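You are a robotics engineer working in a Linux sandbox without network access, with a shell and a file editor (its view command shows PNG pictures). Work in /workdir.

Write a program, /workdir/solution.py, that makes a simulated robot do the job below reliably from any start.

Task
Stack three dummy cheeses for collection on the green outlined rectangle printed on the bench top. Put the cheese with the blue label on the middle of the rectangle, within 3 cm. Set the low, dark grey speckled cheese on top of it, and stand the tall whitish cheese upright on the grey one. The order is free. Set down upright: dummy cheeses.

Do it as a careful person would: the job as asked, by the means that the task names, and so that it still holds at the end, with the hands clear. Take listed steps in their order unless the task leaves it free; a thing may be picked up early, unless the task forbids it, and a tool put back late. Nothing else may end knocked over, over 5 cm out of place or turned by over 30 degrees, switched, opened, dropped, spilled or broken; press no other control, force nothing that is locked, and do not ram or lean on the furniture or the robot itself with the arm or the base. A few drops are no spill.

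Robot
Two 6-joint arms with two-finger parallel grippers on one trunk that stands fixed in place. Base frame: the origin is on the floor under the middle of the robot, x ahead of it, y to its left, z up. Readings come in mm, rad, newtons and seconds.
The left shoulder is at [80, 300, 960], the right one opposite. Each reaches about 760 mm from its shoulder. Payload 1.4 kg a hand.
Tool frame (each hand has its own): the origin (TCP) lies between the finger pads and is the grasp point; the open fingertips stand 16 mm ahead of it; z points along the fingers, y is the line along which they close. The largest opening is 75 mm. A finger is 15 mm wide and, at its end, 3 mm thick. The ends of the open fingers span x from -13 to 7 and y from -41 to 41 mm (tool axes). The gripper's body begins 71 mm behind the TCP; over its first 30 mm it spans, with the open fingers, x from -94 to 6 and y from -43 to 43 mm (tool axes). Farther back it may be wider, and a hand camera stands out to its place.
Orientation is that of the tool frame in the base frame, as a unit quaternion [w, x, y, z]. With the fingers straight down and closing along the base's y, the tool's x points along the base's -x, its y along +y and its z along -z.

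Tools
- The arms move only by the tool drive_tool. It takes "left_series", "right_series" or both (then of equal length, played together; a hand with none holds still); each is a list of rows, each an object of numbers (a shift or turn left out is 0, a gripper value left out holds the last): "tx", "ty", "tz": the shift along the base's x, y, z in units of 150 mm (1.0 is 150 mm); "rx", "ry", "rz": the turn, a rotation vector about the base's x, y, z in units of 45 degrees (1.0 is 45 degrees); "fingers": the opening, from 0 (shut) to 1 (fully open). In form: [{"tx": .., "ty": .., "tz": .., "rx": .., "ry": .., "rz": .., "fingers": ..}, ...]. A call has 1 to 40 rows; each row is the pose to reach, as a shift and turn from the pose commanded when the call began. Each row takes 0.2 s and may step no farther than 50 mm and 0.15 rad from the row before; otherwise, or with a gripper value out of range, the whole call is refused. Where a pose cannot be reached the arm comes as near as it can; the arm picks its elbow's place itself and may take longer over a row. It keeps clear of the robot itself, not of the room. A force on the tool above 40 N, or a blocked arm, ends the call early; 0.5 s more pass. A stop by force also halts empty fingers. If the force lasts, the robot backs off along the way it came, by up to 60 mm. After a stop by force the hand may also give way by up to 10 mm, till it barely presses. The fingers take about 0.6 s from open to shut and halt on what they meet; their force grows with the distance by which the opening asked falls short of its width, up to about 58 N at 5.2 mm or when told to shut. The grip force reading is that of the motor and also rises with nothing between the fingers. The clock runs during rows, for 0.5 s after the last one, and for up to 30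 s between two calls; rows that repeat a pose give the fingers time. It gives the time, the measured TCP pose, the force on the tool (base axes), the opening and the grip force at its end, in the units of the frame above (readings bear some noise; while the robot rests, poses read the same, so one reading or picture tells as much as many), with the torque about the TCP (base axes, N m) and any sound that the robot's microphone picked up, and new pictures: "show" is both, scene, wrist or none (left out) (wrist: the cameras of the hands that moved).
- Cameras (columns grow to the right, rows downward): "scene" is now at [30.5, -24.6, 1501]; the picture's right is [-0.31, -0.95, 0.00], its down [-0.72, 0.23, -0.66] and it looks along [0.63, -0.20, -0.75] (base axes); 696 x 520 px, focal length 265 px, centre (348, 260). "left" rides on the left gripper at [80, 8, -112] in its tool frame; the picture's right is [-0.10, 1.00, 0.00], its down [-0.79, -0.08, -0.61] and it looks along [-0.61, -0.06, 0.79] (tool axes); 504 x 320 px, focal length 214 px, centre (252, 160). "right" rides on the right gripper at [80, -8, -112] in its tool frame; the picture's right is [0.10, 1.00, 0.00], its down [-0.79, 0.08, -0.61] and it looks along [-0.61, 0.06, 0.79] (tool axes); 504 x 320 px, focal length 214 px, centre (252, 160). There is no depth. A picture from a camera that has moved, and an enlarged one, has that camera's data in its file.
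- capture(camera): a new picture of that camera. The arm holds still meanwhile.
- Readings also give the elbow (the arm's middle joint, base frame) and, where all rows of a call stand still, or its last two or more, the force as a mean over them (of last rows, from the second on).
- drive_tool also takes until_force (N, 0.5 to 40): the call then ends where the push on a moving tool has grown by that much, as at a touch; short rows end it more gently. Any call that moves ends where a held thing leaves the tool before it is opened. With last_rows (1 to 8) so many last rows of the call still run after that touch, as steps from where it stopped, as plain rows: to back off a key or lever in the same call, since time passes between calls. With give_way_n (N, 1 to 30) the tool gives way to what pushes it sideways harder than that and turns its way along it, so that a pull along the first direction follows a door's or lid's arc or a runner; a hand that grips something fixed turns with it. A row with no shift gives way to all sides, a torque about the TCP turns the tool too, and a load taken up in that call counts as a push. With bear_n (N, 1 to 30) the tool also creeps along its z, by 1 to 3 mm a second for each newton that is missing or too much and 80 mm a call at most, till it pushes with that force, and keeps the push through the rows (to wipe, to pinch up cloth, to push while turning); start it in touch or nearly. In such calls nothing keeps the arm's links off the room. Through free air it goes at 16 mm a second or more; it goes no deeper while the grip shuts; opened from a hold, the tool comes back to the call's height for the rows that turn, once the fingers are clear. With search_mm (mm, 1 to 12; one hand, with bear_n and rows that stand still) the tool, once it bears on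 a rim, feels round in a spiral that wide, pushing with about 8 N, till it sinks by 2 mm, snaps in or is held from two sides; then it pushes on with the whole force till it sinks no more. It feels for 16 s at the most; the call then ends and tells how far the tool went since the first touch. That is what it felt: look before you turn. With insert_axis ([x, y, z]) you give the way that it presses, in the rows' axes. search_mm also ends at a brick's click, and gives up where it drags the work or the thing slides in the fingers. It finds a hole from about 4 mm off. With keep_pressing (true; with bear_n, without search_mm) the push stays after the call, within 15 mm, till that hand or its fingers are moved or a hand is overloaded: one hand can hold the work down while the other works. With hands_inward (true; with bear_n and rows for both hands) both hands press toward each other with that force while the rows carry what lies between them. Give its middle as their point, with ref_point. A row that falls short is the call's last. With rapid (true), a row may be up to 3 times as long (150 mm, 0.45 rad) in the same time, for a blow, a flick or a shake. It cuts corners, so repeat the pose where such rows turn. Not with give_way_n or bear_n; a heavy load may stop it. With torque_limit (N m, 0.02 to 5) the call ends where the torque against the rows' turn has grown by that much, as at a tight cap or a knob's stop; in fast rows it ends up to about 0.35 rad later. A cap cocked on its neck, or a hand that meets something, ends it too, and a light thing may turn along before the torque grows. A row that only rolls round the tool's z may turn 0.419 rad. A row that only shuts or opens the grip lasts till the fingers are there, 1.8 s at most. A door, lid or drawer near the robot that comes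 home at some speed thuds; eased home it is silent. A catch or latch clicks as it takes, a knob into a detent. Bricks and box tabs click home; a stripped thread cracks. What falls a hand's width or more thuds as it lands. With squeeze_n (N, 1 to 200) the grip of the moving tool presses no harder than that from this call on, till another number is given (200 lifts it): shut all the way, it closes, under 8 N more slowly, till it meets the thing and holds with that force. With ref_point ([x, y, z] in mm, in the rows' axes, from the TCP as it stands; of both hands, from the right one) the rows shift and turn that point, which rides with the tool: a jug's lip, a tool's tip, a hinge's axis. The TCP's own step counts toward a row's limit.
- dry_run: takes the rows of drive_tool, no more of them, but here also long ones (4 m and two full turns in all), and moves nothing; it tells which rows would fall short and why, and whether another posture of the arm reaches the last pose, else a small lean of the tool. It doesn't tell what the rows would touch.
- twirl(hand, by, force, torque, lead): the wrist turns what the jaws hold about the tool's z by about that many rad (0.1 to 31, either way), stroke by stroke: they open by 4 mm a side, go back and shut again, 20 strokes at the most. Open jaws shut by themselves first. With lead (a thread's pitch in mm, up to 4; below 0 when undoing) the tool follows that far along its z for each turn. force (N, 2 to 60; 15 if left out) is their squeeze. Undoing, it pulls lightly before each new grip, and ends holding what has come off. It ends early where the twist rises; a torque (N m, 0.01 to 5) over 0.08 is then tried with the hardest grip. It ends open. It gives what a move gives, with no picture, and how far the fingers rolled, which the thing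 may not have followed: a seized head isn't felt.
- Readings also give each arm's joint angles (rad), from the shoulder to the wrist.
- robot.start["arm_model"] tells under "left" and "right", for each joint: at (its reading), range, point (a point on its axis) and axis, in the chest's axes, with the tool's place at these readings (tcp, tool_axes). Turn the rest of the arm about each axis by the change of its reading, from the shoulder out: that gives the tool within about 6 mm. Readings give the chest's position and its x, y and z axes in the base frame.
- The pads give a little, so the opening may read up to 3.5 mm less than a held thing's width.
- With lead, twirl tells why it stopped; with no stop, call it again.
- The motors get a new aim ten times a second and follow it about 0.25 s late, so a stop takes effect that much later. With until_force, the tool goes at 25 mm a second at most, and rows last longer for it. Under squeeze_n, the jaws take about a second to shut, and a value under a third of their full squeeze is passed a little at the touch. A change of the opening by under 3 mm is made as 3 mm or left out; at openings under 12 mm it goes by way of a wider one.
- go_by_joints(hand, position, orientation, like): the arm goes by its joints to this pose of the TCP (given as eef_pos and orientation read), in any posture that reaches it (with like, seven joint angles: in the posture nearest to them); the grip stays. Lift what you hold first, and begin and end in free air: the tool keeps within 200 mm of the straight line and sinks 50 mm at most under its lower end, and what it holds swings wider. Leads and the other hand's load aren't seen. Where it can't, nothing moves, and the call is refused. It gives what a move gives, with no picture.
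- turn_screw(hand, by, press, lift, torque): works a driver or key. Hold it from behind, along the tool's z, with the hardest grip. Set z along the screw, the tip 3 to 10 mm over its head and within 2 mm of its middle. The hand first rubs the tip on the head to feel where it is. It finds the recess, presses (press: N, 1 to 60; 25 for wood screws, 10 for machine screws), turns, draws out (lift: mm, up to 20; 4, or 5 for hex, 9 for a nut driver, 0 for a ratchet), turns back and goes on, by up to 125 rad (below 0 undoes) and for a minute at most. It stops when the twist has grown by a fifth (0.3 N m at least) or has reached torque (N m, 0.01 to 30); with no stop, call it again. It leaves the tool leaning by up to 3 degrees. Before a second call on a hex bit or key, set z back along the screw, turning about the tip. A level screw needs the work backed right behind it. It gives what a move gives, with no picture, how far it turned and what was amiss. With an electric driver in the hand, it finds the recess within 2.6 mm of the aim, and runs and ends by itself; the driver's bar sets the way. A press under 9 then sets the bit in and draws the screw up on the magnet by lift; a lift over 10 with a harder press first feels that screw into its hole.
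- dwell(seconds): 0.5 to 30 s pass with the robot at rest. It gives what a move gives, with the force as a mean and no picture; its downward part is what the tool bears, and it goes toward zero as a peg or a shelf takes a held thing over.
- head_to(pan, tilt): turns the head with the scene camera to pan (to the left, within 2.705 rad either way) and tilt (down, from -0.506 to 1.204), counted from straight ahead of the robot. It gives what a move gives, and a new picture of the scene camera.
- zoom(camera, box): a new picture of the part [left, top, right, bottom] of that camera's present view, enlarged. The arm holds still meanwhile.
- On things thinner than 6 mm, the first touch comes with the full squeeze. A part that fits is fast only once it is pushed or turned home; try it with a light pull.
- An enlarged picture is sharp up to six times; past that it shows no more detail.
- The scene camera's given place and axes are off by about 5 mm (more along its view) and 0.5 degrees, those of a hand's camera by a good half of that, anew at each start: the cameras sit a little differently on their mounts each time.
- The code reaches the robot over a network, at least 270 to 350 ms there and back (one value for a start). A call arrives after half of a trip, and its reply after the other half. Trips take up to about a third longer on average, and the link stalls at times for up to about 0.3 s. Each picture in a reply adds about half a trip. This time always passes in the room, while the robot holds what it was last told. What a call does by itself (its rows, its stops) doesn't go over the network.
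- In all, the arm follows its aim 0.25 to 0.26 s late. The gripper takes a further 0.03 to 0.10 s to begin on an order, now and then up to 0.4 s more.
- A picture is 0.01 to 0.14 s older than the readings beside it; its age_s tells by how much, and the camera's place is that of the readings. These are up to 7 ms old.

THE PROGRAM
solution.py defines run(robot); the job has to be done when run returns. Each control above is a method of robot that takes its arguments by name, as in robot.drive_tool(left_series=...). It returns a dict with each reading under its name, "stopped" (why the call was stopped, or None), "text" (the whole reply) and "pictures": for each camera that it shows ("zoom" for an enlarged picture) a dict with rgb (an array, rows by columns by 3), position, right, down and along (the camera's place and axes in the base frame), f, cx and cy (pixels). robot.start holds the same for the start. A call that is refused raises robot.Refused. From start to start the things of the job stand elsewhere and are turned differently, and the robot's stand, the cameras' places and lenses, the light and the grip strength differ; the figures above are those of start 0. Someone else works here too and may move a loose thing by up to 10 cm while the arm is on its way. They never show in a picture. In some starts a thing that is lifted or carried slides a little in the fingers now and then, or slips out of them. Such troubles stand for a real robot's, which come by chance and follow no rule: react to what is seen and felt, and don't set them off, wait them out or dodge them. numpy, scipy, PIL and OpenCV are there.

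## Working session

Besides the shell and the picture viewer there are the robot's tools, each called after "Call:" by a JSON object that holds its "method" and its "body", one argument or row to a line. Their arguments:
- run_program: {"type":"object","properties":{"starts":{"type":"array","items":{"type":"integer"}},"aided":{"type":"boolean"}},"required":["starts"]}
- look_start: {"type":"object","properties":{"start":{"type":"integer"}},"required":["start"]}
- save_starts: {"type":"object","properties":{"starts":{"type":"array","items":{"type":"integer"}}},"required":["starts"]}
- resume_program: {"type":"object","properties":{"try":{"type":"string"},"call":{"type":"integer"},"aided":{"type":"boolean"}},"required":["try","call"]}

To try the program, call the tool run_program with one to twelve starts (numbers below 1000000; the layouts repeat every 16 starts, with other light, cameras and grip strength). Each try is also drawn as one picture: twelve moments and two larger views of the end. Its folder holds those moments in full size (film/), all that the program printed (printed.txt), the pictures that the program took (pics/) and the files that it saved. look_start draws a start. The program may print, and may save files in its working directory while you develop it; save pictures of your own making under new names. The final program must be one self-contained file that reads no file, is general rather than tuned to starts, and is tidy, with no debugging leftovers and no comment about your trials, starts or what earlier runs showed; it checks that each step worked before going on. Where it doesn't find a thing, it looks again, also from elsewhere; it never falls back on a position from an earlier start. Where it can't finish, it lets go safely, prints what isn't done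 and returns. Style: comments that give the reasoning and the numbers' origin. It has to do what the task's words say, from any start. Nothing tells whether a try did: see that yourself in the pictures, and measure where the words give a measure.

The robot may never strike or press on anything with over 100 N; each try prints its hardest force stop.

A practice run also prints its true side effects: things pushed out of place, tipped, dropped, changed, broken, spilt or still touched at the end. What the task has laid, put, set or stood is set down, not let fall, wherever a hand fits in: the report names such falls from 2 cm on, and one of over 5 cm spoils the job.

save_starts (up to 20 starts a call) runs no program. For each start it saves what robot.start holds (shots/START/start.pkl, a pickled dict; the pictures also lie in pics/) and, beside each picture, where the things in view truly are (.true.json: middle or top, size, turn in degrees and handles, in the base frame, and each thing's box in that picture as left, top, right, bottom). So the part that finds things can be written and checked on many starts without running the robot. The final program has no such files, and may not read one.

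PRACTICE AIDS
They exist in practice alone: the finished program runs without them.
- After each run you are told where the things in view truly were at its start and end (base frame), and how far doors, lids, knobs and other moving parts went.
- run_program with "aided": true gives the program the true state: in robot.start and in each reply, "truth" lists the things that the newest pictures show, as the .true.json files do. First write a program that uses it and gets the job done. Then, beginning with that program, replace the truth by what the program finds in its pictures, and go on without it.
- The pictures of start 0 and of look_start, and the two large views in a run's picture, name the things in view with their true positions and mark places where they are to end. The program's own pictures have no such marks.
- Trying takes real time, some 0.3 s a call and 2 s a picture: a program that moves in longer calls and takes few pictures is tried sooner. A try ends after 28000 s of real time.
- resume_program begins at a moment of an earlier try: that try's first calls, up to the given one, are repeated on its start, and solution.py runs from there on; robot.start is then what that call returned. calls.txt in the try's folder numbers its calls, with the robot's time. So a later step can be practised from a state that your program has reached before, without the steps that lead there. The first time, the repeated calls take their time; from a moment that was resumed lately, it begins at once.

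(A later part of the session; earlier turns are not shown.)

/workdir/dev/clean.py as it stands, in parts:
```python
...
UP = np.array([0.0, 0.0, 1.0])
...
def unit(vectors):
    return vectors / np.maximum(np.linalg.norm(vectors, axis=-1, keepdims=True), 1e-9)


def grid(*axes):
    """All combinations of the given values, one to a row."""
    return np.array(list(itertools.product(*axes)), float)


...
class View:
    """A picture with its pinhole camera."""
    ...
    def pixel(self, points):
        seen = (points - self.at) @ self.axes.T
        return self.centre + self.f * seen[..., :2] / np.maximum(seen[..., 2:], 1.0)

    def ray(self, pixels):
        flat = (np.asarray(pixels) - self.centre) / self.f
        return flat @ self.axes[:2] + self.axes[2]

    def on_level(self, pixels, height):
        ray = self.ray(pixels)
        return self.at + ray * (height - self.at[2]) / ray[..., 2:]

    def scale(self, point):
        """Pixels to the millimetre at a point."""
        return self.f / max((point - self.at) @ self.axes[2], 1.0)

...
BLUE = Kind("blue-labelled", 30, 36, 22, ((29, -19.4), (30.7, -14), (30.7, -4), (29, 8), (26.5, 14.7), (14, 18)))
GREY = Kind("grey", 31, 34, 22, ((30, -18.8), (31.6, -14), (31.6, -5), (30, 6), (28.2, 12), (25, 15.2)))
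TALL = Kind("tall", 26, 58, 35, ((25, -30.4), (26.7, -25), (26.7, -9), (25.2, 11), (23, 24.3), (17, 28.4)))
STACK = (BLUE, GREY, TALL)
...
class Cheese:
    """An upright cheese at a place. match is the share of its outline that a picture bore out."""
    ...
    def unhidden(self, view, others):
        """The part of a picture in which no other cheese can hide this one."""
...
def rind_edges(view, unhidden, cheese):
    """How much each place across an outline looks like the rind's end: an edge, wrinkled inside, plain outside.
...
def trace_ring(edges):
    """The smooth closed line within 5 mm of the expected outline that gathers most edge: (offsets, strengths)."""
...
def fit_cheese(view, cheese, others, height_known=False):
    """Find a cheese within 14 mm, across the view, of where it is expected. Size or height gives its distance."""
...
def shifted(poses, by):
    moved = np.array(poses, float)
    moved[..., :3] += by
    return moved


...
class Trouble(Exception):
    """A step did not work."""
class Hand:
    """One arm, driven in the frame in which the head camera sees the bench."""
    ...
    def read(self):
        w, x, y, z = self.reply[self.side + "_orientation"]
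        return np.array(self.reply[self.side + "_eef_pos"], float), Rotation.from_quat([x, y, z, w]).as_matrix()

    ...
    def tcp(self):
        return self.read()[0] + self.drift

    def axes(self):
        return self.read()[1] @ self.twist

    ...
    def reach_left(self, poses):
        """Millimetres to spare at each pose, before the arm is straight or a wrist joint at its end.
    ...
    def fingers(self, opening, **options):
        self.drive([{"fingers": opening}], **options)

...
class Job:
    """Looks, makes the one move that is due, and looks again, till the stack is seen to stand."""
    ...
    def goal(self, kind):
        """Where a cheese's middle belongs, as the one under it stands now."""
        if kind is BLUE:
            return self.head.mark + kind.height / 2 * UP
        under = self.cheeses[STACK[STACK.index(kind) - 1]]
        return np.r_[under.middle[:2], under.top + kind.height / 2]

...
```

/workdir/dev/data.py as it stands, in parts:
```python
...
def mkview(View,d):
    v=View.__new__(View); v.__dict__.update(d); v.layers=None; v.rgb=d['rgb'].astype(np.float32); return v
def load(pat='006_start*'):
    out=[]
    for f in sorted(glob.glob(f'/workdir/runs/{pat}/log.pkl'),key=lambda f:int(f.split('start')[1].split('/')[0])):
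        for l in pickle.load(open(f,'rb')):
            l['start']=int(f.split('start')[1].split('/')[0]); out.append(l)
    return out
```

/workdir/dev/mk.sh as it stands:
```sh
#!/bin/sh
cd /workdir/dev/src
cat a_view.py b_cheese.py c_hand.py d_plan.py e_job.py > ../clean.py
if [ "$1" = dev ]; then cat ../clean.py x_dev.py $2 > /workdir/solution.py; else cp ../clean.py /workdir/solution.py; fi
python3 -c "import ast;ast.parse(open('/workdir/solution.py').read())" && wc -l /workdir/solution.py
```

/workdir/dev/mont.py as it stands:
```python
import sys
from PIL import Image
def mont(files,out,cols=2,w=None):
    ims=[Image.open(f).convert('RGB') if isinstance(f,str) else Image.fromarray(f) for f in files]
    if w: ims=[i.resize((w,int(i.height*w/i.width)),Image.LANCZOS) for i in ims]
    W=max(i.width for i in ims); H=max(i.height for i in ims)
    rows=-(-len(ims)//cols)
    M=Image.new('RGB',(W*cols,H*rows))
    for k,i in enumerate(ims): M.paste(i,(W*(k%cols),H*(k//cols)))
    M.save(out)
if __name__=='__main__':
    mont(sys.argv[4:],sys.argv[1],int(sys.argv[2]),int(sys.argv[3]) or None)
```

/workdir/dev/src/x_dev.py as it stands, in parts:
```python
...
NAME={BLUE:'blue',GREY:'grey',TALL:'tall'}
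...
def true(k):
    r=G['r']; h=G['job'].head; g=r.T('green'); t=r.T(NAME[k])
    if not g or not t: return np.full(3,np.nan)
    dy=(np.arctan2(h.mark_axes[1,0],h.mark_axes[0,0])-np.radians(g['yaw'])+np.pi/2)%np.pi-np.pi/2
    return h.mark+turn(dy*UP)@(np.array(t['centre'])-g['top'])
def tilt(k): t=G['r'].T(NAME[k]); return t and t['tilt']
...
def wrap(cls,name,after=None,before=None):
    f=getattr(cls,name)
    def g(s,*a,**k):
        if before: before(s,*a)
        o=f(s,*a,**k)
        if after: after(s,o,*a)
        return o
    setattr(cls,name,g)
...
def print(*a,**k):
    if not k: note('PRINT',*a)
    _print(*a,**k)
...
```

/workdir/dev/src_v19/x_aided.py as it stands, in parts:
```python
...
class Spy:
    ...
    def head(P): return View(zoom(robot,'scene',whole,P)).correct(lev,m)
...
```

```bash
cd /workdir/dev; cp -r src src_v24; cat > src/x_drop.py <<'E'

# dev only: let a cheese go over the edge of the one it is meant for, to see how it comes to lie
DROPS=5
_carry=Job.carry
def _drop(j,hand,depth,goal,others):
    kind=hand.load.kind
    rng=G.setdefault('rng',np.random.default_rng(int(j.head.mark[0]*1000)))
    want=G.setdefault('want',(GREY,TALL)[rng.integers(2)])
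    if kind is not want or G.get('drops',0)>=DROPS or goal[2]-depth<j.bench+20 or G.get('tipped'): return _carry(j,hand,depth,goal,others)
    G['drops']=G.get('drops',0)+1
    d=rng.uniform(24,58); way=unit((hand.tcp()-goal[:3])*[1,1,0])
    _carry(j,hand,depth,shifted(goal,d*way),others)
    hand.fingers(1.0); o=j.robot.dwell(seconds=1.5); hand.reply=dict(hand.reply,stopped='stopped: the held thing left the tool')
    G['pending']=(kind,d,hand.tcp()[2]-goal[2],way)
    raise Trouble('dropped on purpose')
Job.carry=_drop
def _after(j,o,*a):
    if G.get('pending'):
        kind,d,gap,way=G.pop('pending'); j.robot.capture(camera='scene')
        p=true(kind)-true(BLUE)
        print(f"DROP {NAME[kind]} d={d:.0f} gap={gap:.0f} along={p@way:.0f} aside={p@np.cross(UP,way):.0f} z={true(kind)[2]-j.bench:.0f} tilts",[tilt(k) for k in STACK])
        if any((tilt(k) or 0)>15 for k in STACK): G['tipped']=True
wrap(Job,'transfer',_after)
E
cat > src/x_stop.py <<'E'

def _stop(j,o):
    if G.get('tipped') or G.get('drops',0)>=DROPS: raise Trouble('enough')
wrap(Job,'survey',_stop)
E
./mk.sh dev "x_drop.py x_stop.py"
cat > t34.py <<'E'
exec(open('clean.py').read())
class R: start={'arm_model':{'right':{'point':[[60,-300,0]]}},'chest position':[0,0,960],'right_orientation':[1,0,0,0],'right_eef_pos':[0,0,0]}
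h=Hand(R,'right')
for D in range(380,600,20):
  out=[]
  for z in (955,985):
    L=np.arange(-20,130); p=np.array([[60+D,-300,z,0,np.radians(l)] for l in L]); ok=L[h.reach_left(p)>4]
    out+=[ok.min(),ok.max(),ok.max()-ok.min(),'|']
  print(D,*out)
E
python3 t34.py; python3 - <<'E'
import pickle,glob
s=pickle.load(open(sorted(glob.glob('/workdir/shots/*/start.pkl'))[0],'rb'))
print(s['arm_model']['right'])
import json
for f in sorted(glob.glob('/workdir/shots/0/pics/*scene*.true.json')): print(open(f).read()[:3000])
E
```

```text
1335 /workdir/solution.py
380 -3 92 95 | 2 97 95 |
400 -1 93 94 | 4 97 93 |
420 2 94 92 | 7 98 91 |
440 5 94 89 | 9 99 90 |
460 8 95 87 | 13 99 86 |
480 12 96 84 | 16 100 84 |
500 17 98 81 | 21 101 80 |
520 21 99 78 | 25 103 78 |
540 26 101 75 | 29 104 75 |
560 30 102 72 | 33 106 73 |
580 34 104 70 | 37 107 70 |
{'at': [-0.00419, 0.46461, 0.0, 1.62769, 1.04283, 1.57586, -0.00401], 'range': [[-2.58309, 3.01942], [-1.53589, 2.05949], [0.0, 0.0], [0.03491, 3.05433], [-1.53589, 1.53589], [0.03491, 3.10669], [-2.05949, 2.05949]], 'point': [[60.0, -300.0, -40.9], [80.0, -300.1, 0.0], [80.0, -300.1, 0.0], [198.3, -300.6, 236.0], [440.6, -301.6, 166.0], [480.6, -301.8, 92.3], [441.3, -301.8, 56.7]], 'axis': [[0.0, 0.0, 1.0], [0.0043, 1.0, 0.0], [0.0, 0.0, 0.0], [0.0043, 1.0, 0.0], [0.0043, 1.0, 0.0], [-1.0, 0.0043, -0.0067], [0.0066, -0.0052, -1.0]], 'slides': [False, False, False, False, False, False, False], 'tcp': [398.2, -302.5, -74.6], 'tool_axes': [[-1.0, 0.0002, -0.0066], [0.0002, 1.0, -0.0052], [0.0066, -0.0052, -1.0]]}
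{"time_s": 0.0, "things": [{"name": "blue-labelled dummy cheese", "centre": [538.0, 8.0, 948.0], "size": [60.0, 60.0, 36.0], "yaw": -4.0, "tilt": 0, "foot_top_z": [930.0, 966.0], "box": [267, 251, 290, 273]}, {"name": "green pick-up mark", "top": [515.0, -115.0, 930.0], "size": [220.0, 170.0], "yaw": -90.0}, {"name": "ash grey dummy cheese", "centre": [443.0, 36.0, 947.0], "size": [62.0, 62.0, 34.0], "yaw": -85.0, "tilt": 0, "foot_top_z": [930.0, 964.0], "box": [260, 280, 286, 305]}, {"name": "tall white dummy cheese", "centre": [500.0, 140.0, 959.0], "size": [52.0, 52.0, 58.0], "yaw": -90.0, "tilt": 0, "foot_top_z": [930.0, 988.0], "box": [214, 268, 241, 296]}, {"name": "top right drawer", "centre": [579.0, 55.0, 798.0], "handles": [[405.0, 55.0, 806.0]], "moves": "slides", "axis": [-1.0, 0.0, 0.0], "now": 0.0, "shut_open": [0.0, 380.0], "box": [193, 297, 348, 352]}, {"name": "reject tray", "centre": [750.0, -100.0, 955.0], "size": [200.0, 150.0, 50.0], "yaw": -90.0, "tilt": 0, "foot_top_z": [930.0, 980.0], "box": [265, 182, 336, 232]}, {"name": "undersized dummy cheese", "centre": [750.0, -60.0, 947.0], "size": [42.0, 42.0, 26.0], "yaw": -90.0, "tilt": 0, "foot_top_z": [934.0, 960.0], "box": [283, 205, 296, 217]}, {"name": "second right drawer", "centre": [579.0, 55.0, 649.0], "handles": [[405.0, 55.0, 658.0]], "moves": "slides", "axis": [-1.0, 0.0, 0.0], "now": 0.0, "shut_open": [0.0, 380.0], "box": [206, 311, 348, 370]}]}
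```

Call:
{"method": "run_program", "body": {
  "starts": [200,201,202,203,204,205,206,207,208,209],
  "aided": true
}}

```text
start 200: the program ran to its end; ended at 213 s after 117 calls; force stops 0; side effects: tall cheese tipped; tall cheese was dropped, not set down; picture: runs/025_start200/film.png
truly, at the start (base frame, mm): blue-labelled dummy cheese middle [576.0, 68.0, 948.0], turned 101.0 degrees; green pick-up mark top [565.0, -65.0, 930.0], turned -90.0 degrees; ash grey dummy cheese middle [495.0, 110.0, 947.0], turned -90.0 degrees; tall white dummy cheese middle [521.0, 216.0, 959.0], turned -144.0 degrees; top right drawer middle [629.0, 105.0, 798.0], slid to 0.0 (shut 0.0, open 380.0); second right drawer middle [629.0, 105.0, 649.0], slid to 0.0 (shut 0.0, open 380.0)
truly, at the end (base frame, mm): blue-labelled dummy cheese middle [567.0, -62.0, 948.0], turned 70.0 degrees; green pick-up mark top [565.0, -65.0, 930.0], turned -90.0 degrees; ash grey dummy cheese middle [567.0, -61.0, 983.0], turned -105.0 degrees; tall white dummy cheese middle [558.0, 0.0, 955.0], turned -165.0 degrees; round dummy cheese middle [810.0, 235.0, 954.0], turned -90.0 degrees
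truly, parts that move: top right drawer slides from 0 (shut) to 380 (open) mm: 0 at the start, 0 to 0 on the way, 0 at the end; second right drawer slides from 0 (shut) to 380 (open) mm: 0 at the start, 0 to 0 on the way, 0 at the end
Looking again, because dropped on purpose.
DROP tall d=36 gap=23 along=63 aside=-1 z=25 tilts [0, 0, 93]
Not done, because enough. Not seen in place: the tall cheese.

start 201: the program ran to its end; ended at 125 s after 70 calls; force stops 0; side effects: grey cheese tipped; picture: runs/025_start201/film.png
truly, at the start (base frame, mm): blue-labelled dummy cheese middle [557.0, -49.0, 948.0], turned -180.0 degrees; green pick-up mark top [565.0, -165.0, 930.0], turned -90.0 degrees; ash grey dummy cheese middle [476.0, -28.0, 947.0], turned 79.0 degrees; tall white dummy cheese middle [550.0, 90.0, 959.0], turned -90.0 degrees; top right drawer middle [629.0, 5.0, 798.0], slid to 0.0 (shut 0.0, open 380.0)
truly, at the end (base frame, mm): blue-labelled dummy cheese middle [564.0, -165.0, 948.0], turned -172.0 degrees; green pick-up mark top [565.0, -165.0, 930.0], turned -90.0 degrees; ash grey dummy cheese middle [506.0, -50.0, 947.0], turned -8.0 degrees; tall white dummy cheese middle [550.0, 90.0, 959.0], turned -90.0 degrees; reject tray middle [800.0, -150.0, 955.0], turned -90.0 degrees; round dummy cheese middle [810.0, 135.0, 954.0], turned -90.0 degrees; undersized dummy cheese middle [800.0, -110.0, 947.0], turned -90.0 degrees; pass tray middle [800.0, 90.0, 955.0], turned -90.0 degrees; wire rack middle [835.0, 470.0, 936.0], turned -89.0 degrees; top right drawer middle [629.0, 5.0, 798.0], slid to 0.0 (shut 0.0, open 380.0)
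truly, parts that move: top right drawer slides from 0 (shut) to 380 (open) mm: 0 at the start, 0 to 0 on the way, 0 at the end; second right drawer slides from 0 (shut) to 380 (open) mm: 0 at the start, 0 to 0 on the way, 0 at the end
Looking again, because dropped on purpose.
DROP grey d=36 gap=21 along=127 aside=19 z=17 tilts [0, 180, 0]
Not done, because enough. Not seen in place: the grey, the tall cheese.

start 202: the program ran to its end; ended at 208 s after 111 calls; force stops 0; side effects: grey cheese tipped; picture: runs/025_start202/film.png
truly, at the start (base frame, mm): blue-labelled dummy cheese middle [608.0, 88.0, 948.0], turned 126.0 degrees; green pick-up mark top [565.0, -65.0, 930.0], turned -90.0 degrees; ash grey dummy cheese middle [503.0, 99.0, 947.0], turned -90.0 degrees; tall white dummy cheese middle [550.0, 190.0, 959.0], turned -90.0 degrees; top right drawer middle [629.0, 105.0, 798.0], slid to 0.0 (shut 0.0, open 380.0); second right drawer middle [629.0, 105.0, 649.0], slid to 0.0 (shut 0.0, open 380.0)
truly, at the end (base frame, mm): blue-labelled dummy cheese middle [568.0, -76.0, 948.0], turned 125.0 degrees; green pick-up mark top [565.0, -65.0, 930.0], turned -90.0 degrees; ash grey dummy cheese middle [514.0, 35.0, 947.0], turned 157.0 degrees; tall white dummy cheese middle [629.0, 202.0, 959.0], turned -88.0 degrees; round dummy cheese middle [810.0, 235.0, 954.0], turned -90.0 degrees; pass tray middle [800.0, 190.0, 955.0], turned -90.0 degrees; top right drawer middle [629.0, 105.0, 798.0], slid to 0.0 (shut 0.0, open 380.0)
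truly, parts that move: top right drawer slides from 0 (shut) to 380 (open) mm: 0 at the start, 0 to 0 on the way, 0 at the end; second right drawer slides from 0 (shut) to 380 (open) mm: 0 at the start, 0 to 0 on the way, 0 at the end
Looking again, because dropped on purpose.
DROP grey d=49 gap=19 along=72 aside=8 z=17 tilts [0, 0, 0]
Looking again, because dropped on purpose.
DROP grey d=51 gap=34 along=77 aside=2 z=17 tilts [0, 0, 0]
Looking again, because dropped on purpose.
DROP grey d=31 gap=36 along=123 aside=4 z=17 tilts [0, 180, 0]
Not done, because enough. Not seen in place: the grey, the tall cheese.

start 203: the program ran to its end; ended at 224 s after 124 calls; force stops 0; side effects: tall cheese tipped; tall cheese on the floor; tall cheese was dropped, not set down; picture: runs/025_start203/film.png
truly, at the start (base frame, mm): blue-labelled dummy cheese middle [580.0, 40.0, 948.0], turned -90.0 degrees; green pick-up mark top [565.0, -115.0, 930.0], turned -90.0 degrees; ash grey dummy cheese middle [487.0, 35.0, 947.0], turned 119.0 degrees; tall white dummy cheese middle [530.0, 161.0, 959.0], turned 116.0 degrees; top right drawer middle [629.0, 55.0, 798.0], slid to 0.0 (shut 0.0, open 380.0)
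truly, at the end (base frame, mm): blue-labelled dummy cheese middle [562.0, -116.0, 948.0], turned -102.0 degrees; green pick-up mark top [565.0, -115.0, 930.0], turned -90.0 degrees; ash grey dummy cheese middle [564.0, -120.0, 983.0], turned 104.0 degrees; tall white dummy cheese middle [410.0, 266.0, 25.0], turned 164.0 degrees; round dummy cheese middle [810.0, 185.0, 954.0], turned -90.0 degrees
truly, parts that move: top right drawer slides from 0 (shut) to 380 (open) mm: 0 at the start, 0 to 0 on the way, 0 at the end; second right drawer slides from 0 (shut) to 380 (open) mm: 0 at the start, 0 to 0 on the way, 0 at the end
Looking again, because dropped on purpose.
DROP tall d=30 gap=15 along=396 aside=110 z=-905 tilts [0, 0, 93]
Not done, because the three cheeses could not all be found standing. Not seen in place: the blue-labelled, the grey, the tall cheese.

start 204: the program ran to its end; ended at 240 s after 122 calls; force stops 0; side effects: tall cheese tipped; tall cheese on the floor; tall cheese was dropped, not set down; picture: runs/025_start204/film.png
truly, at the start (base frame, mm): blue-labelled dummy cheese middle [595.0, -15.0, 948.0], turned 70.0 degrees; green pick-up mark top [565.0, -165.0, 930.0], turned -90.0 degrees; ash grey dummy cheese middle [481.0, -12.0, 947.0], turned -64.0 degrees; tall white dummy cheese middle [531.0, 112.0, 959.0], turned 142.0 degrees; top right drawer middle [629.0, 5.0, 798.0], slid to 0.0 (shut 0.0, open 380.0)
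truly, at the end (base frame, mm): blue-labelled dummy cheese middle [565.0, -164.0, 948.0], turned 58.0 degrees; green pick-up mark top [565.0, -165.0, 930.0], turned -90.0 degrees; ash grey dummy cheese middle [572.0, -168.0, 983.0], turned -80.0 degrees
truly, parts that move: top right drawer slides from 0 (shut) to 380 (open) mm: 0 at the start, 0 to 0 on the way, 0 at the end; second right drawer slides from 0 (shut) to 380 (open) mm: 0 at the start, 0 to 0 on the way, 0 at the end
Looking again, because dropped on purpose.
DROP tall d=32 gap=25 along=-233 aside=515 z=-905 tilts [0, 0, 93]
Not done, because the three cheeses could not all be found standing. Not seen in place: the blue-labelled, the grey, the tall cheese.

start 205: the program ran to its end; ended at 119 s after 71 calls; force stops 0; side effects: grey cheese tipped; picture: runs/025_start205/film.png
truly, at the start (base frame, mm): blue-labelled dummy cheese middle [561.0, -35.0, 948.0], turned -79.0 degrees; green pick-up mark top [565.0, -165.0, 930.0], turned -90.0 degrees; ash grey dummy cheese middle [479.0, 18.0, 947.0], turned 95.0 degrees; tall white dummy cheese middle [550.0, 106.0, 959.0], turned -115.0 degrees; top right drawer middle [629.0, 5.0, 798.0], slid to 0.0 (shut 0.0, open 380.0)
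truly, at the end (base frame, mm): blue-labelled dummy cheese middle [564.0, -165.0, 948.0], turned -73.0 degrees; green pick-up mark top [565.0, -165.0, 930.0], turned -90.0 degrees; ash grey dummy cheese middle [499.0, -67.0, 947.0], turned -11.0 degrees; tall white dummy cheese middle [550.0, 106.0, 959.0], turned -115.0 degrees; reject tray middle [800.0, -150.0, 955.0], turned -90.0 degrees; round dummy cheese middle [810.0, 135.0, 954.0], turned -90.0 degrees; undersized dummy cheese middle [800.0, -110.0, 947.0], turned -90.0 degrees; pass tray middle [800.0, 90.0, 955.0], turned -90.0 degrees; wire rack middle [835.0, 470.0, 936.0], turned -89.0 degrees; top right drawer middle [629.0, 5.0, 798.0], slid to 0.0 (shut 0.0, open 380.0)
truly, parts that move: top right drawer slides from 0 (shut) to 380 (open) mm: 0 at the start, 0 to 0 on the way, 0 at the end; second right drawer slides from 0 (shut) to 380 (open) mm: 0 at the start, 0 to 0 on the way, 0 at the end
Looking again, because dropped on purpose.
DROP grey d=33 gap=22 along=116 aside=20 z=17 tilts [0, 180, 0]
Not done, because enough. Not seen in place: the grey, the tall cheese.

start 206: the program ran to its end; ended at 487 s after 258 calls; force stops 0; side effects: tall cheese tipped; tall cheese was dropped, not set down; picture: runs/025_start206/film.png
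truly, at the start (base frame, mm): blue-labelled dummy cheese middle [538.0, -76.0, 948.0], turned -159.0 degrees; green pick-up mark top [424.0, -163.0, 930.0], turned -135.0 degrees; ash grey dummy cheese middle [472.0, 4.0, 947.0], turned 63.0 degrees; tall white dummy cheese middle [594.0, 28.0, 959.0], turned -135.0 degrees; reject tray middle [601.0, -318.0, 955.0], turned -135.0 degrees; undersized dummy cheese middle [629.0, -290.0, 947.0], turned -135.0 degrees; top right drawer middle [590.0, -88.0, 798.0], slid to 0.0 (shut 0.0, open 380.0)
truly, at the end (base frame, mm): blue-labelled dummy cheese middle [423.0, -162.0, 948.0], turned -164.0 degrees; green pick-up mark top [424.0, -163.0, 930.0], turned -135.0 degrees; ash grey dummy cheese middle [419.0, -163.0, 983.0], turned 44.0 degrees; tall white dummy cheese middle [539.0, -109.0, 955.0], turned -179.0 degrees; reject tray middle [601.0, -318.0, 955.0], turned -135.0 degrees; undersized dummy cheese middle [629.0, -290.0, 947.0], turned -135.0 degrees; pass tray middle [771.0, -149.0, 955.0], turned -135.0 degrees; emergency stop middle [772.0, -567.0, 1023.0], slid to 0.0 (shut 0.0, open 7.0); round dummy cheese middle [810.0, -124.0, 954.0], turned -135.0 degrees
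truly, parts that move: top right drawer slides from 0 (shut) to 380 (open) mm: 0 at the start, 0 to 0 on the way, 0 at the end; emergency stop slides from 0 (shut) to 7 (open) mm: 0 at the start, 0 to 0 on the way, 0 at the end; scan button slides from 0 (shut) to 4 (open) mm: -0 at the start, -0 to -0 on the way, -0 at the end; second right drawer slides from 0 (shut) to 380 (open) mm: 0 at the start, 0 to 0 on the way, 0 at the end
Looking again, because the grey cheese is not where it was.
Looking again, because a move was stopped in row 7 (right hand): the held thing left the tool.
Looking again, because dropped on purpose.
DROP tall d=44 gap=27 along=107 aside=-19 z=29 tilts [0, 0, 0]
Looking again, because a move was stopped in row 9 (left hand): the held thing left the tool.
Looking again, because dropped on purpose.
DROP tall d=27 gap=28 along=101 aside=-77 z=25 tilts [0, 0, 93]
Not done, because the three cheeses could not all be found standing. Not seen in place: the blue-labelled, the grey, the tall cheese.

start 207: the program ran to its end; ended at 179 s after 103 calls; force stops 0; side effects: grey cheese tipped; picture: runs/025_start207/film.png
truly, at the start (base frame, mm): blue-labelled dummy cheese middle [544.0, -27.0, 948.0], turned -6.0 degrees; green pick-up mark top [615.0, -115.0, 930.0], turned -90.0 degrees; ash grey dummy cheese middle [533.0, 60.0, 947.0], turned -90.0 degrees; tall white dummy cheese middle [588.0, 140.0, 959.0], turned -90.0 degrees; top right drawer middle [679.0, 55.0, 798.0], slid to 0.0 (shut 0.0, open 380.0); second right drawer middle [679.0, 55.0, 649.0], slid to 0.0 (shut 0.0, open 380.0)
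truly, at the end (base frame, mm): blue-labelled dummy cheese middle [619.0, -120.0, 948.0], turned -10.0 degrees; green pick-up mark top [615.0, -115.0, 930.0], turned -90.0 degrees; ash grey dummy cheese middle [550.0, -11.0, 947.0], turned 141.0 degrees; tall white dummy cheese middle [588.0, 140.0, 959.0], turned -90.0 degrees; round dummy cheese middle [848.0, 185.0, 954.0], turned -90.0 degrees; pass tray middle [838.0, 140.0, 955.0], turned -90.0 degrees; top right drawer middle [679.0, 55.0, 798.0], slid to 0.0 (shut 0.0, open 380.0); reject tray middle [838.0, -100.0, 955.0], turned -90.0 degrees
truly, parts that move: top right drawer slides from 0 (shut) to 380 (open) mm: 0 at the start, 0 to 0 on the way, 0 at the end; second right drawer slides from 0 (shut) to 380 (open) mm: 0 at the start, 0 to 0 on the way, 0 at the end
Looking again, because the blue-labelled cheese is not where it was.
Looking again, because dropped on purpose.
DROP grey d=48 gap=27 along=77 aside=2 z=17 tilts [0, 0, 0]
Looking again, because dropped on purpose.
DROP grey d=33 gap=18 along=128 aside=14 z=17 tilts [0, 180, 0]
Not done, because enough. Not seen in place: the grey, the tall cheese.

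start 208: the program ran to its end; ended at 130 s after 76 calls; force stops 0; side effects: grey cheese tipped; picture: runs/025_start208/film.png
truly, at the start (base frame, mm): blue-labelled dummy cheese middle [538.0, 8.0, 948.0], turned -4.0 degrees; green pick-up mark top [515.0, -115.0, 930.0], turned -90.0 degrees; ash grey dummy cheese middle [443.0, 36.0, 947.0], turned -85.0 degrees; tall white dummy cheese middle [500.0, 140.0, 959.0], turned -90.0 degrees; top right drawer middle [579.0, 55.0, 798.0], slid to 0.0 (shut 0.0, open 380.0); reject tray middle [750.0, -100.0, 955.0], turned -90.0 degrees; undersized dummy cheese middle [750.0, -60.0, 947.0], turned -90.0 degrees; second right drawer middle [579.0, 55.0, 649.0], slid to 0.0 (shut 0.0, open 380.0)
truly, at the end (base frame, mm): blue-labelled dummy cheese middle [515.0, -114.0, 948.0], turned -14.0 degrees; green pick-up mark top [515.0, -115.0, 930.0], turned -90.0 degrees; ash grey dummy cheese middle [442.0, -16.0, 947.0], turned -170.0 degrees; tall white dummy cheese middle [500.0, 140.0, 959.0], turned -90.0 degrees; round dummy cheese middle [760.0, 185.0, 954.0], turned -90.0 degrees; pass tray middle [750.0, 140.0, 955.0], turned -90.0 degrees; reject tray middle [750.0, -100.0, 955.0], turned -90.0 degrees; top right drawer middle [579.0, 55.0, 798.0], slid to 0.0 (shut 0.0, open 380.0); undersized dummy cheese middle [750.0, -60.0, 947.0], turned -90.0 degrees; flat orange dummy cheese middle [850.0, 300.0, 944.0], turned -90.0 degrees; wire rack middle [785.0, 520.0, 936.0], turned -89.0 degrees
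truly, parts that move: top right drawer slides from 0 (shut) to 380 (open) mm: 0 at the start, 0 to 0 on the way, 0 at the end; second right drawer slides from 0 (shut) to 380 (open) mm: 0 at the start, 0 to 0 on the way, 0 at the end
Looking again, because dropped on purpose.
DROP grey d=38 gap=29 along=119 aside=28 z=17 tilts [0, 180, 0]
Not done, because enough. Not seen in place: the grey, the tall cheese.

start 209: the program ran to its end; ended at 125 s after 73 calls; force stops 0; side effects: grey cheese tipped; picture: runs/025_start209/film.png
truly, at the start (base frame, mm): blue-labelled dummy cheese middle [575.0, -26.0, 948.0], turned -42.0 degrees; green pick-up mark top [615.0, -115.0, 930.0], turned -90.0 degrees; ash grey dummy cheese middle [545.0, 60.0, 947.0], turned -90.0 degrees; tall white dummy cheese middle [579.0, 165.0, 959.0], turned -109.0 degrees; top right drawer middle [679.0, 55.0, 798.0], slid to 0.0 (shut 0.0, open 380.0); second right drawer middle [679.0, 55.0, 649.0], slid to 0.0 (shut 0.0, open 380.0)
truly, at the end (base frame, mm): blue-labelled dummy cheese middle [618.0, -112.0, 948.0], turned -52.0 degrees; green pick-up mark top [615.0, -115.0, 930.0], turned -90.0 degrees; ash grey dummy cheese middle [560.0, -1.0, 947.0], turned 159.0 degrees; tall white dummy cheese middle [579.0, 165.0, 959.0], turned -109.0 degrees; round dummy cheese middle [860.0, 185.0, 954.0], turned -90.0 degrees; top right drawer middle [679.0, 55.0, 798.0], slid to 0.0 (shut 0.0, open 380.0)
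truly, parts that move: top right drawer slides from 0 (shut) to 380 (open) mm: 0 at the start, 0 to 0 on the way, 0 at the end; second right drawer slides from 0 (shut) to 380 (open) mm: 0 at the start, 0 to 0 on the way, 0 at the end
Looking again, because dropped on purpose.
DROP grey d=28 gap=25 along=125 aside=11 z=17 tilts [0, 180, 0]
Not done, because enough. Not seen in place: the grey, the tall cheese.
```

```bash
cd /workdir/dev; ./mk.sh; cat data.py; cat > t35.py <<'E'
import pickle,glob,numpy as np
from mont import mont
ims=[]
for s in (200,206,201,208):
    L=[l for l in pickle.load(open(f'/workdir/runs/025_start{s}/log.pkl','rb')) if l['tag']=='head' and l['true'] and any((t or 0)>15 for t in l['tilt'].values())]
    print(s,[l['n'] for l in L])
    ims+=[l['view']['rgb'] for l in L[:3]]
mont(ims,'/workdir/pics/a.png',3,460)
E
python3 t35.py
```

```text
1247 /workdir/solution.py
import pickle,glob,numpy as np
np.set_printoptions(suppress=True,precision=2,linewidth=200)
def mkview(View,d):
    v=View.__new__(View); v.__dict__.update(d); v.layers=None; v.rgb=d['rgb'].astype(np.float32); return v
def load(pat='006_start*'):
    out=[]
    for f in sorted(glob.glob(f'/workdir/runs/{pat}/log.pkl'),key=lambda f:int(f.split('start')[1].split('/')[0])):
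        for l in pickle.load(open(f,'rb')):
            l['start']=int(f.split('start')[1].split('/')[0]); out.append(l)
    return out
200 [97, 98, 99, 103, 104, 105, 106, 107, 109, 110, 111, 112, 114, 115, 116, 117]
206 [219, 220, 221, 222, 223, 227, 228, 229, 230, 231, 232, 234, 235, 236, 237, 238, 239, 240, 241, 242, 243, 245, 246, 247, 248, 249, 250, 252, 253, 254, 255, 256, 257, 258]
201 [67, 68, 69, 70]
208 [71, 72, 73, 74, 75, 76]
```

View /workdir/pics/a.png

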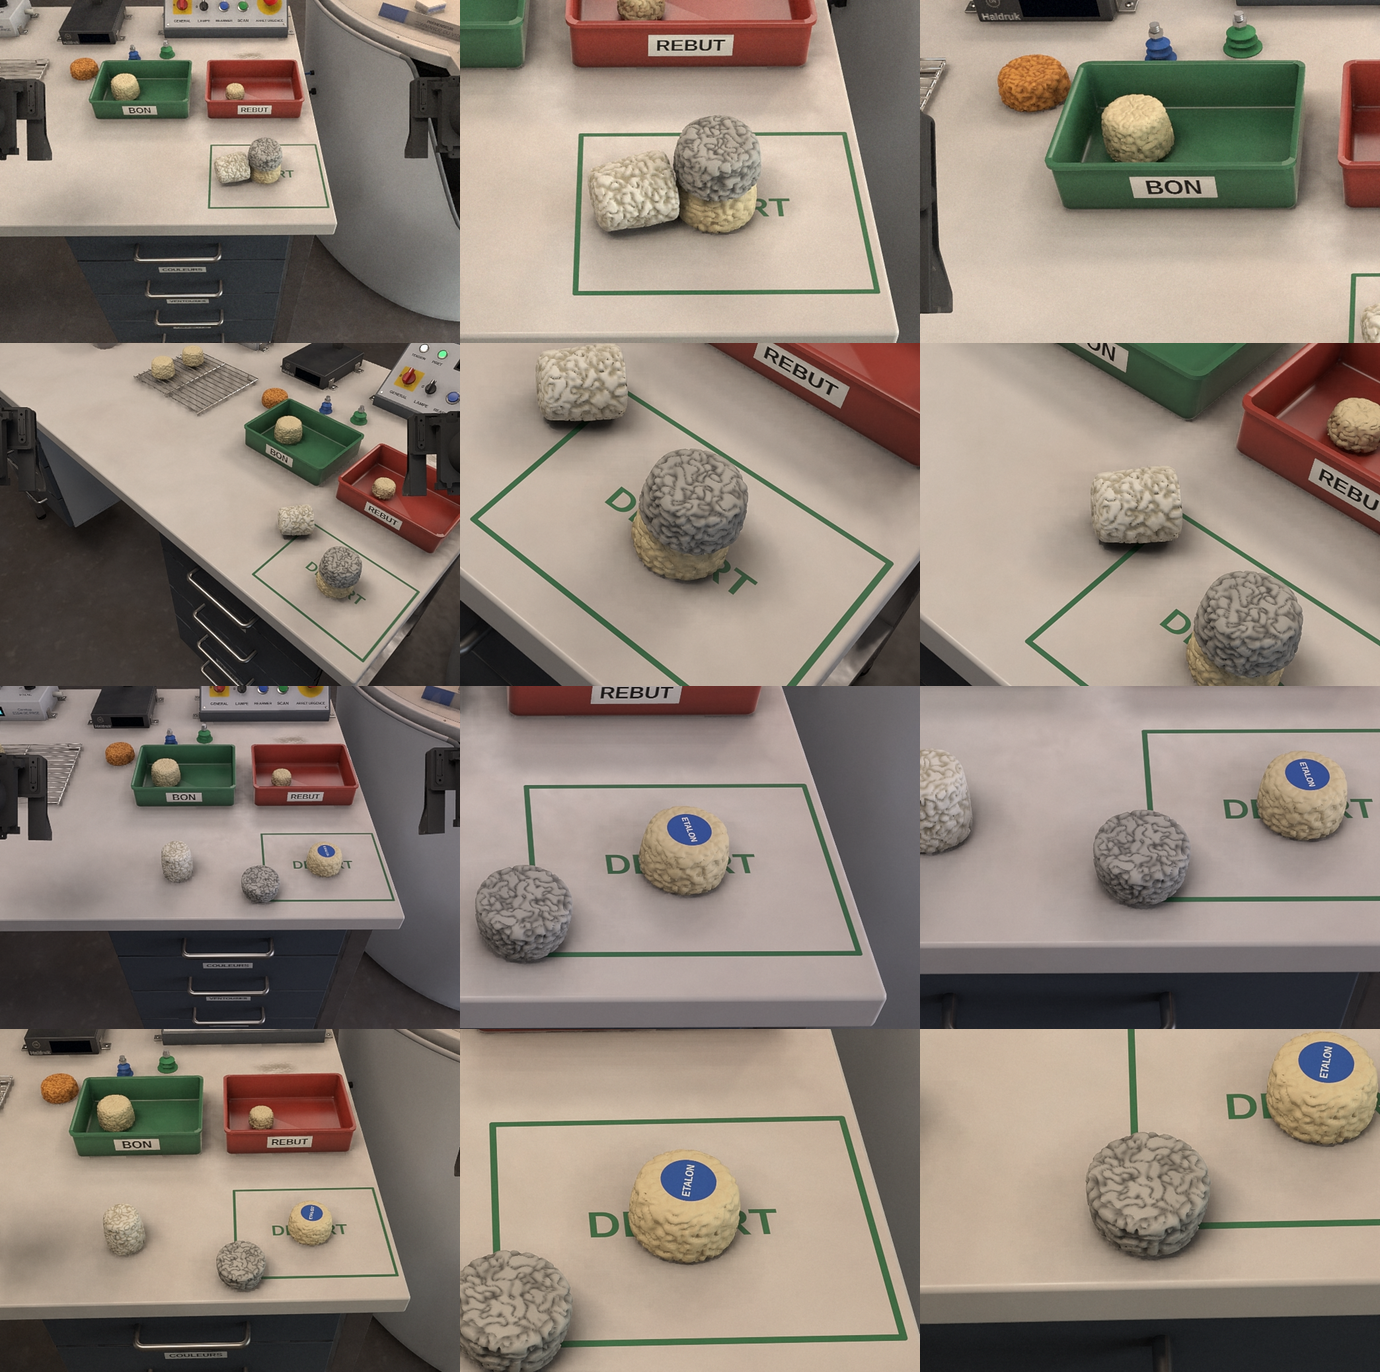

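```bash
cd /workdir/dev; export OMP_NUM_THREADS=1 OPENBLAS_NUM_THREADS=1; cat > t36.py <<'E'
# upright vs flipped fits of the grey cheese in head close-ups
import sys
exec(open('clean.py').read())
from data import *
from multiprocessing import Pool
cv2.setNumThreads(1)
K=dict(blue=BLUE,grey=GREY,tall=TALL)
def one(f):
    out=[]
    for l in pickle.load(open(f,'rb')):
        if l['tag']!='head' or not l['true'] or 'tilt' not in l: continue
        v=mkview(View,l['view']); T=l['true']
        if any(np.isnan(t).any() for t in T.values()) or l['n']<22: continue
        for k in ('grey','tall'):
            px=v.pixel(T[k]); 
            if v.scale(T[k])<1.6 or np.abs(px-[348,260]).max()>90 or T[k][2]>l['mark'][1][2]+35: continue
            out.append(dict(view=l['view'],k=k,T=T,tilt=l['tilt'],run=f.split('/')[-2],n=l['n'],mark=l['mark']))
    return out
fs=[f for f in sorted(glob.glob('/workdir/runs/*/log.pkl')) if int(f.split('/')[-2][:3])>=9]
R=sum(Pool(2).map(one,fs),[])
print(len(fs),len(R),collections.Counter((r['k'],r['tilt'][r['k']]) for r in R))
pickle.dump(R,open('heads.pkl','wb'))
E
python3 t36.py; cat > t37.py <<'E'
exec(open('clean.py').read())
from data import *
from multiprocessing import Pool
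cv2.setNumThreads(1)
K=dict(blue=BLUE,grey=GREY,tall=TALL)
R=pickle.load(open('heads.pkl','rb'))
def one(r):
    v=mkview(View,r['view']); k=r['k']; T=r['T']; kind=K[k]
    oth=[Cheese(K[q],T[q]) for q in K if q!=k]
    fl=kind._replace(side=tuple((a,-b) for a,b in kind.side))
    a=fit_cheese(v,Cheese(kind,T[k]),oth); b=fit_cheese(v,Cheese(fl,T[k]),oth)
    return k,r['tilt'][k],a.match,b.match,v.on_level(v.pixel(b.middle),T[k][2])-T[k],b.middle[2]-T[k][2],r['run'],r['n']
O=Pool(2).map(one,R)
for k in ('grey','tall'):
    d=np.array([o[2]-o[3] for o in O if o[0]==k and o[1]==0]); print(k,len(d),np.percentile(d,[0,1,5,25,50,75,100]))
for o in O:
    if o[1]>100: print(o[0],round(o[2],2),round(o[3],2),o[4],round(o[5],1),o[6:])
E
time python3 t37.py
```

```text
58 521 Counter({('tall', 0): 298, ('grey', 0): 208, ('tall', 93): 9, ('grey', 180): 6})
grey 208 [-0.03 -0.02  0.    0.03  0.05  0.09  0.12]
tall 298 [-0.05 -0.03  0.02  0.07  0.1   0.12  0.21]
grey 0.41 0.55 [-3.58  0.84  0.  ] -2.4 ('025_start201', 69)
grey 0.43 0.49 [-2.82  0.21  0.  ] -3.4 ('025_start202', 110)
grey 0.48 0.56 [-3.09  0.74  0.  ] -2.4 ('025_start205', 70)
grey 0.39 0.5 [-3.79  1.19  0.  ] -2.5 ('025_start207', 102)
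grey 0.37 0.53 [-2.29  0.63  0.  ] -6.5 ('025_start208', 73)
grey 0.45 0.54 [-3.61  0.23  0.  ] -4.9 ('025_start209', 72)
real	0m25.865s
user	0m44.381s
sys	0m4.838s
```

```bash
cd /workdir/dev; export OMP_NUM_THREADS=1 OPENBLAS_NUM_THREADS=1; cat > t38.py <<'E'
exec(open('clean.py').read())
from data import *
from multiprocessing import Pool
import json
from PIL import Image
cv2.setNumThreads(1)
K=dict(blue=BLUE,grey=GREY,tall=TALL)
def flip(kind): return kind._replace(side=tuple((a,-3.6*(kind is GREY)-2*(kind is TALL)-b) for a,b in kind.side))
def both(v,kind,m,oth,span=(-9,0,9)):
    st=grid(span,span)@v.axes[:2]
    a=max((fit_cheese(v,Cheese(kind,m+s),oth) for s in st),key=lambda c:c.match)
    a=fit_cheese(v,a,oth); b=fit_cheese(v,Cheese(flip(kind),a.middle),oth)
    return a.match,b.match
def one(f):
    out=[]
    for l in pickle.load(open(f,'rb')):
        if l['tag']!='sight' or len(l['guess'])!=1 or l['guess'][0][0]=='blue' or 'tilt' not in l: continue
        k,m=l['guess'][0]
        if m[2]>l['mark'][1][2]+40: continue
        v=mkview(View,l['view'])
        out.append((k,np.linalg.norm(v.at-m),*both(v,K[k],m,[Cheese(K[q],p) for q,p in l['others']]),f.split('/')[-2],l['n']))
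    return out
fs=[f for f in sorted(glob.glob('/workdir/runs/*/log.pkl')) if int(f.split('/')[-2][:3])>=9]
O=sum(Pool(2).map(one,fs),[])
for k in ('grey','tall'):
  for near in (0,1):
    S=[o for o in O if o[0]==k and (o[1]<200)==near and o[2]>.24]
    d=np.array([o[2]-o[3] for o in S]); print(k,near,len(d),np.percentile(d,[0,1,5,25,50,75,100]),S[d.argmin()][2:])
for run,ns in (('023_start111',(124,128)),('024_start126',(93,97))):
    for n,back in zip(ns,(225,175)):
        p=json.load(open(f'/workdir/runs/{run}/pics/{n:03d}_zoom.json')); p['rgb']=np.array(Image.open(f'/workdir/runs/{run}/pics/{n:03d}_zoom.png').convert('RGB'))
        v=View(p); m=v.at+back*unit(v.ray([252,160]))
        print(run,n,np.round(both(v,GREY,m,[],(-18,-9,0,9,18)),2))
E
time python3 t38.py
```

```text
grey 0 76 [0.02 0.03 0.05 0.09 0.13 0.16 0.26] (np.float64(0.43193431227700996), np.float64(0.4096903692796948), '009_start30', 50)
grey 1 94 [-0.02  0.03  0.05  0.09  0.13  0.17  0.27] (np.float64(0.30974926687490956), np.float64(0.32803857536861675), '019_start53', 146)
tall 0 94 [0.02 0.03 0.07 0.14 0.2  0.24 0.33] (np.float64(0.41159333332761305), np.float64(0.3880484131974623), '018_start52', 82)
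tall 1 136 [0.   0.04 0.11 0.16 0.2  0.24 0.36] (np.float64(0.3412959952746163), np.float64(0.33816703902998746), '019_start49', 98)
023_start111 124 [0.37 0.43]
023_start111 128 [0.3  0.37]
024_start126 93 [0.32 0.37]
024_start126 97 [0.34 0.41]
real	1m1.060s
user	1m51.152s
sys	0m2.901s
```

```bash
cd /workdir/dev; export OMP_NUM_THREADS=1 OPENBLAS_NUM_THREADS=1; cat > t39.py <<'E'
exec(open('clean.py').read())
from data import *
from multiprocessing import Pool
from mont import mont
cv2.setNumThreads(1)
K=dict(blue=BLUE,grey=GREY,tall=TALL)
R=[r for r in pickle.load(open('heads.pkl','rb')) if r['k']=='grey']
def flip(kind): return kind._replace(side=tuple((a,-3.6*(kind is GREY)-2*(kind is TALL)-b) for a,b in kind.side))
def taper(v,a,b,oth):
    un=a.unhidden(v,oth); s=v.scale(a.middle); ts=[]; ms=[]; offs=[]
    for c in (a,b):
        px,out,edges,seen=rind_edges(v,un,c); off,w=trace_ring(edges)
        ext=(px*out).sum(1)/s+off
        A,B=[(v.pixel(Cheese(q.kind,c.middle).skin)@out.T).max(0)/s for q in (a,b)]
        M=np.c_[out,np.ones(len(out)),(A-B)/2]
        x=least_squares(lambda x:np.sqrt(w)*(M@x+(A+B)/2-ext),np.zeros(4),loss='soft_l1',f_scale=.5).x
        ts.append(x[3]); m=ext-(v.pixel(c.skin)@out.T).max(0)/s
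        ms.append([np.mean(w/(1+(m/1.5)**4)),np.mean(w/(1+(m/1.)**2)),np.sum(w*abs(m))/w.sum()]); offs.append((px,px+out*off[:,None]*s))
    return np.mean(ts),*(np.array(ms[0])-ms[1]),offs
def one(r):
    v=mkview(View,r['view']); k=r['k']; T=r['T']; kind=K[k]
    oth=[Cheese(K[q],T[q]) for q in K if q!=k]
    a=fit_cheese(v,Cheese(kind,T[k]),oth); b=fit_cheese(v,Cheese(flip(kind),T[k]),oth)
    *t,offs=taper(v,a,b,oth)
    im=r['view']['rgb'].copy()
    for (px,tr),col in zip(offs,((255,0,0),(0,0,255))):
        cv2.polylines(im,[np.rint(px*16).astype(np.int32)],True,col,1,cv2.LINE_AA,4)
    c=v.pixel(T[k]); h=42*v.scale(T[k]); im=cv2.resize(cv2.getRectSubPix(im,(int(2*h),)*2,tuple(map(float,c))),(330,330))
    return r['tilt'][k],a.match-b.match,*t,im
O=Pool(2).map(one,R)
U=np.array([o[1:-1] for o in O if o[0]==0]); print(np.percentile(U,[0,1,5,25,50,75,95,99,100],axis=0).T)
print(np.array([o[1:-1] for o in O if o[0]>0]).T)
mont([o[-1] for o in O if o[0]>0]+[o[-1] for o in sorted([o for o in O if o[0]==0],key=lambda o:o[2])[:6]],'/workdir/pics/a.png',4)
E
time python3 t39.py
```

```text
[[-0.04 -0.01 -0.    0.03  0.05  0.09  0.11  0.12  0.13]
 [ 0.31  0.33  0.56  0.82  1.05  1.23  1.44  1.55  1.71]
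 [ 0.    0.01  0.02  0.04  0.06  0.07  0.09  0.1   0.11]
 [ 0.01  0.03  0.04  0.07  0.09  0.11  0.14  0.16  0.17]
 [-0.52 -0.49 -0.43 -0.35 -0.29 -0.22 -0.11 -0.04  0.03]]
[[-0.14 -0.06 -0.08 -0.11 -0.15 -0.09]
 [-1.5  -1.3  -1.46 -1.55 -1.85 -1.75]
 [-0.1  -0.07 -0.08 -0.07 -0.11 -0.13]
 [-0.12 -0.1  -0.12 -0.07 -0.13 -0.15]
 [ 0.38  0.3   0.34  0.2   0.44  0.42]]
real	0m14.656s
user	0m24.230s
sys	0m1.207s
```

```bash
cd /workdir/dev; export OMP_NUM_THREADS=1 OPENBLAS_NUM_THREADS=1; cat > t40.py <<'E'
exec(open('clean.py').read())
from data import *
from mont import mont
ims=[]
for f in sorted(glob.glob('/workdir/runs/025*/log.pkl')):
    l=[l for l in pickle.load(open(f,'rb')) if l['tag']=='head' and l['true']][0]
    v=mkview(View,l['view']); A,m=l['mark']; inw=A[:,1]*np.sign(A[:,1]@m); left=np.cross(UP,inw)
    a=np.arange(-60,-170,-.25); b=np.arange(30,-30,-.5)
    P=m+a[:,None,None]*inw+b[None,:,None]*left
    im=cv2.remap(l['view']['rgb'],v.pixel(P).astype(np.float32),None,cv2.INTER_CUBIC)
    for t in (80,100,110,120,130): im[int((t-60)*4),:25]=(255,0,0)
    ims.append(im)
mont(ims,'/workdir/pics/a.png',10)
E
python3 t40.py; python3 - <<'E'
import json,glob,numpy as np
for s in range(16):
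    f=glob.glob(f'/workdir/shots/{s}/pics/*scene*.true.json')
    if not f: continue
    T={t['name']:t for t in json.load(open(f[0]))['things']}
    m=T['green pick-up mark']; d=T['top right drawer']; print(s,round((np.array(d['handles'][0])-m['top'])@d['axis']),end='; ')
E
```

```text
0 110; 1 110; 2 110; 3 110; 4 110; 5 110; 6 110; 7 110; 8 110; 9 110; 10 110; 11 110; 12 110; 13 110; 14 110; 15 110; 
```

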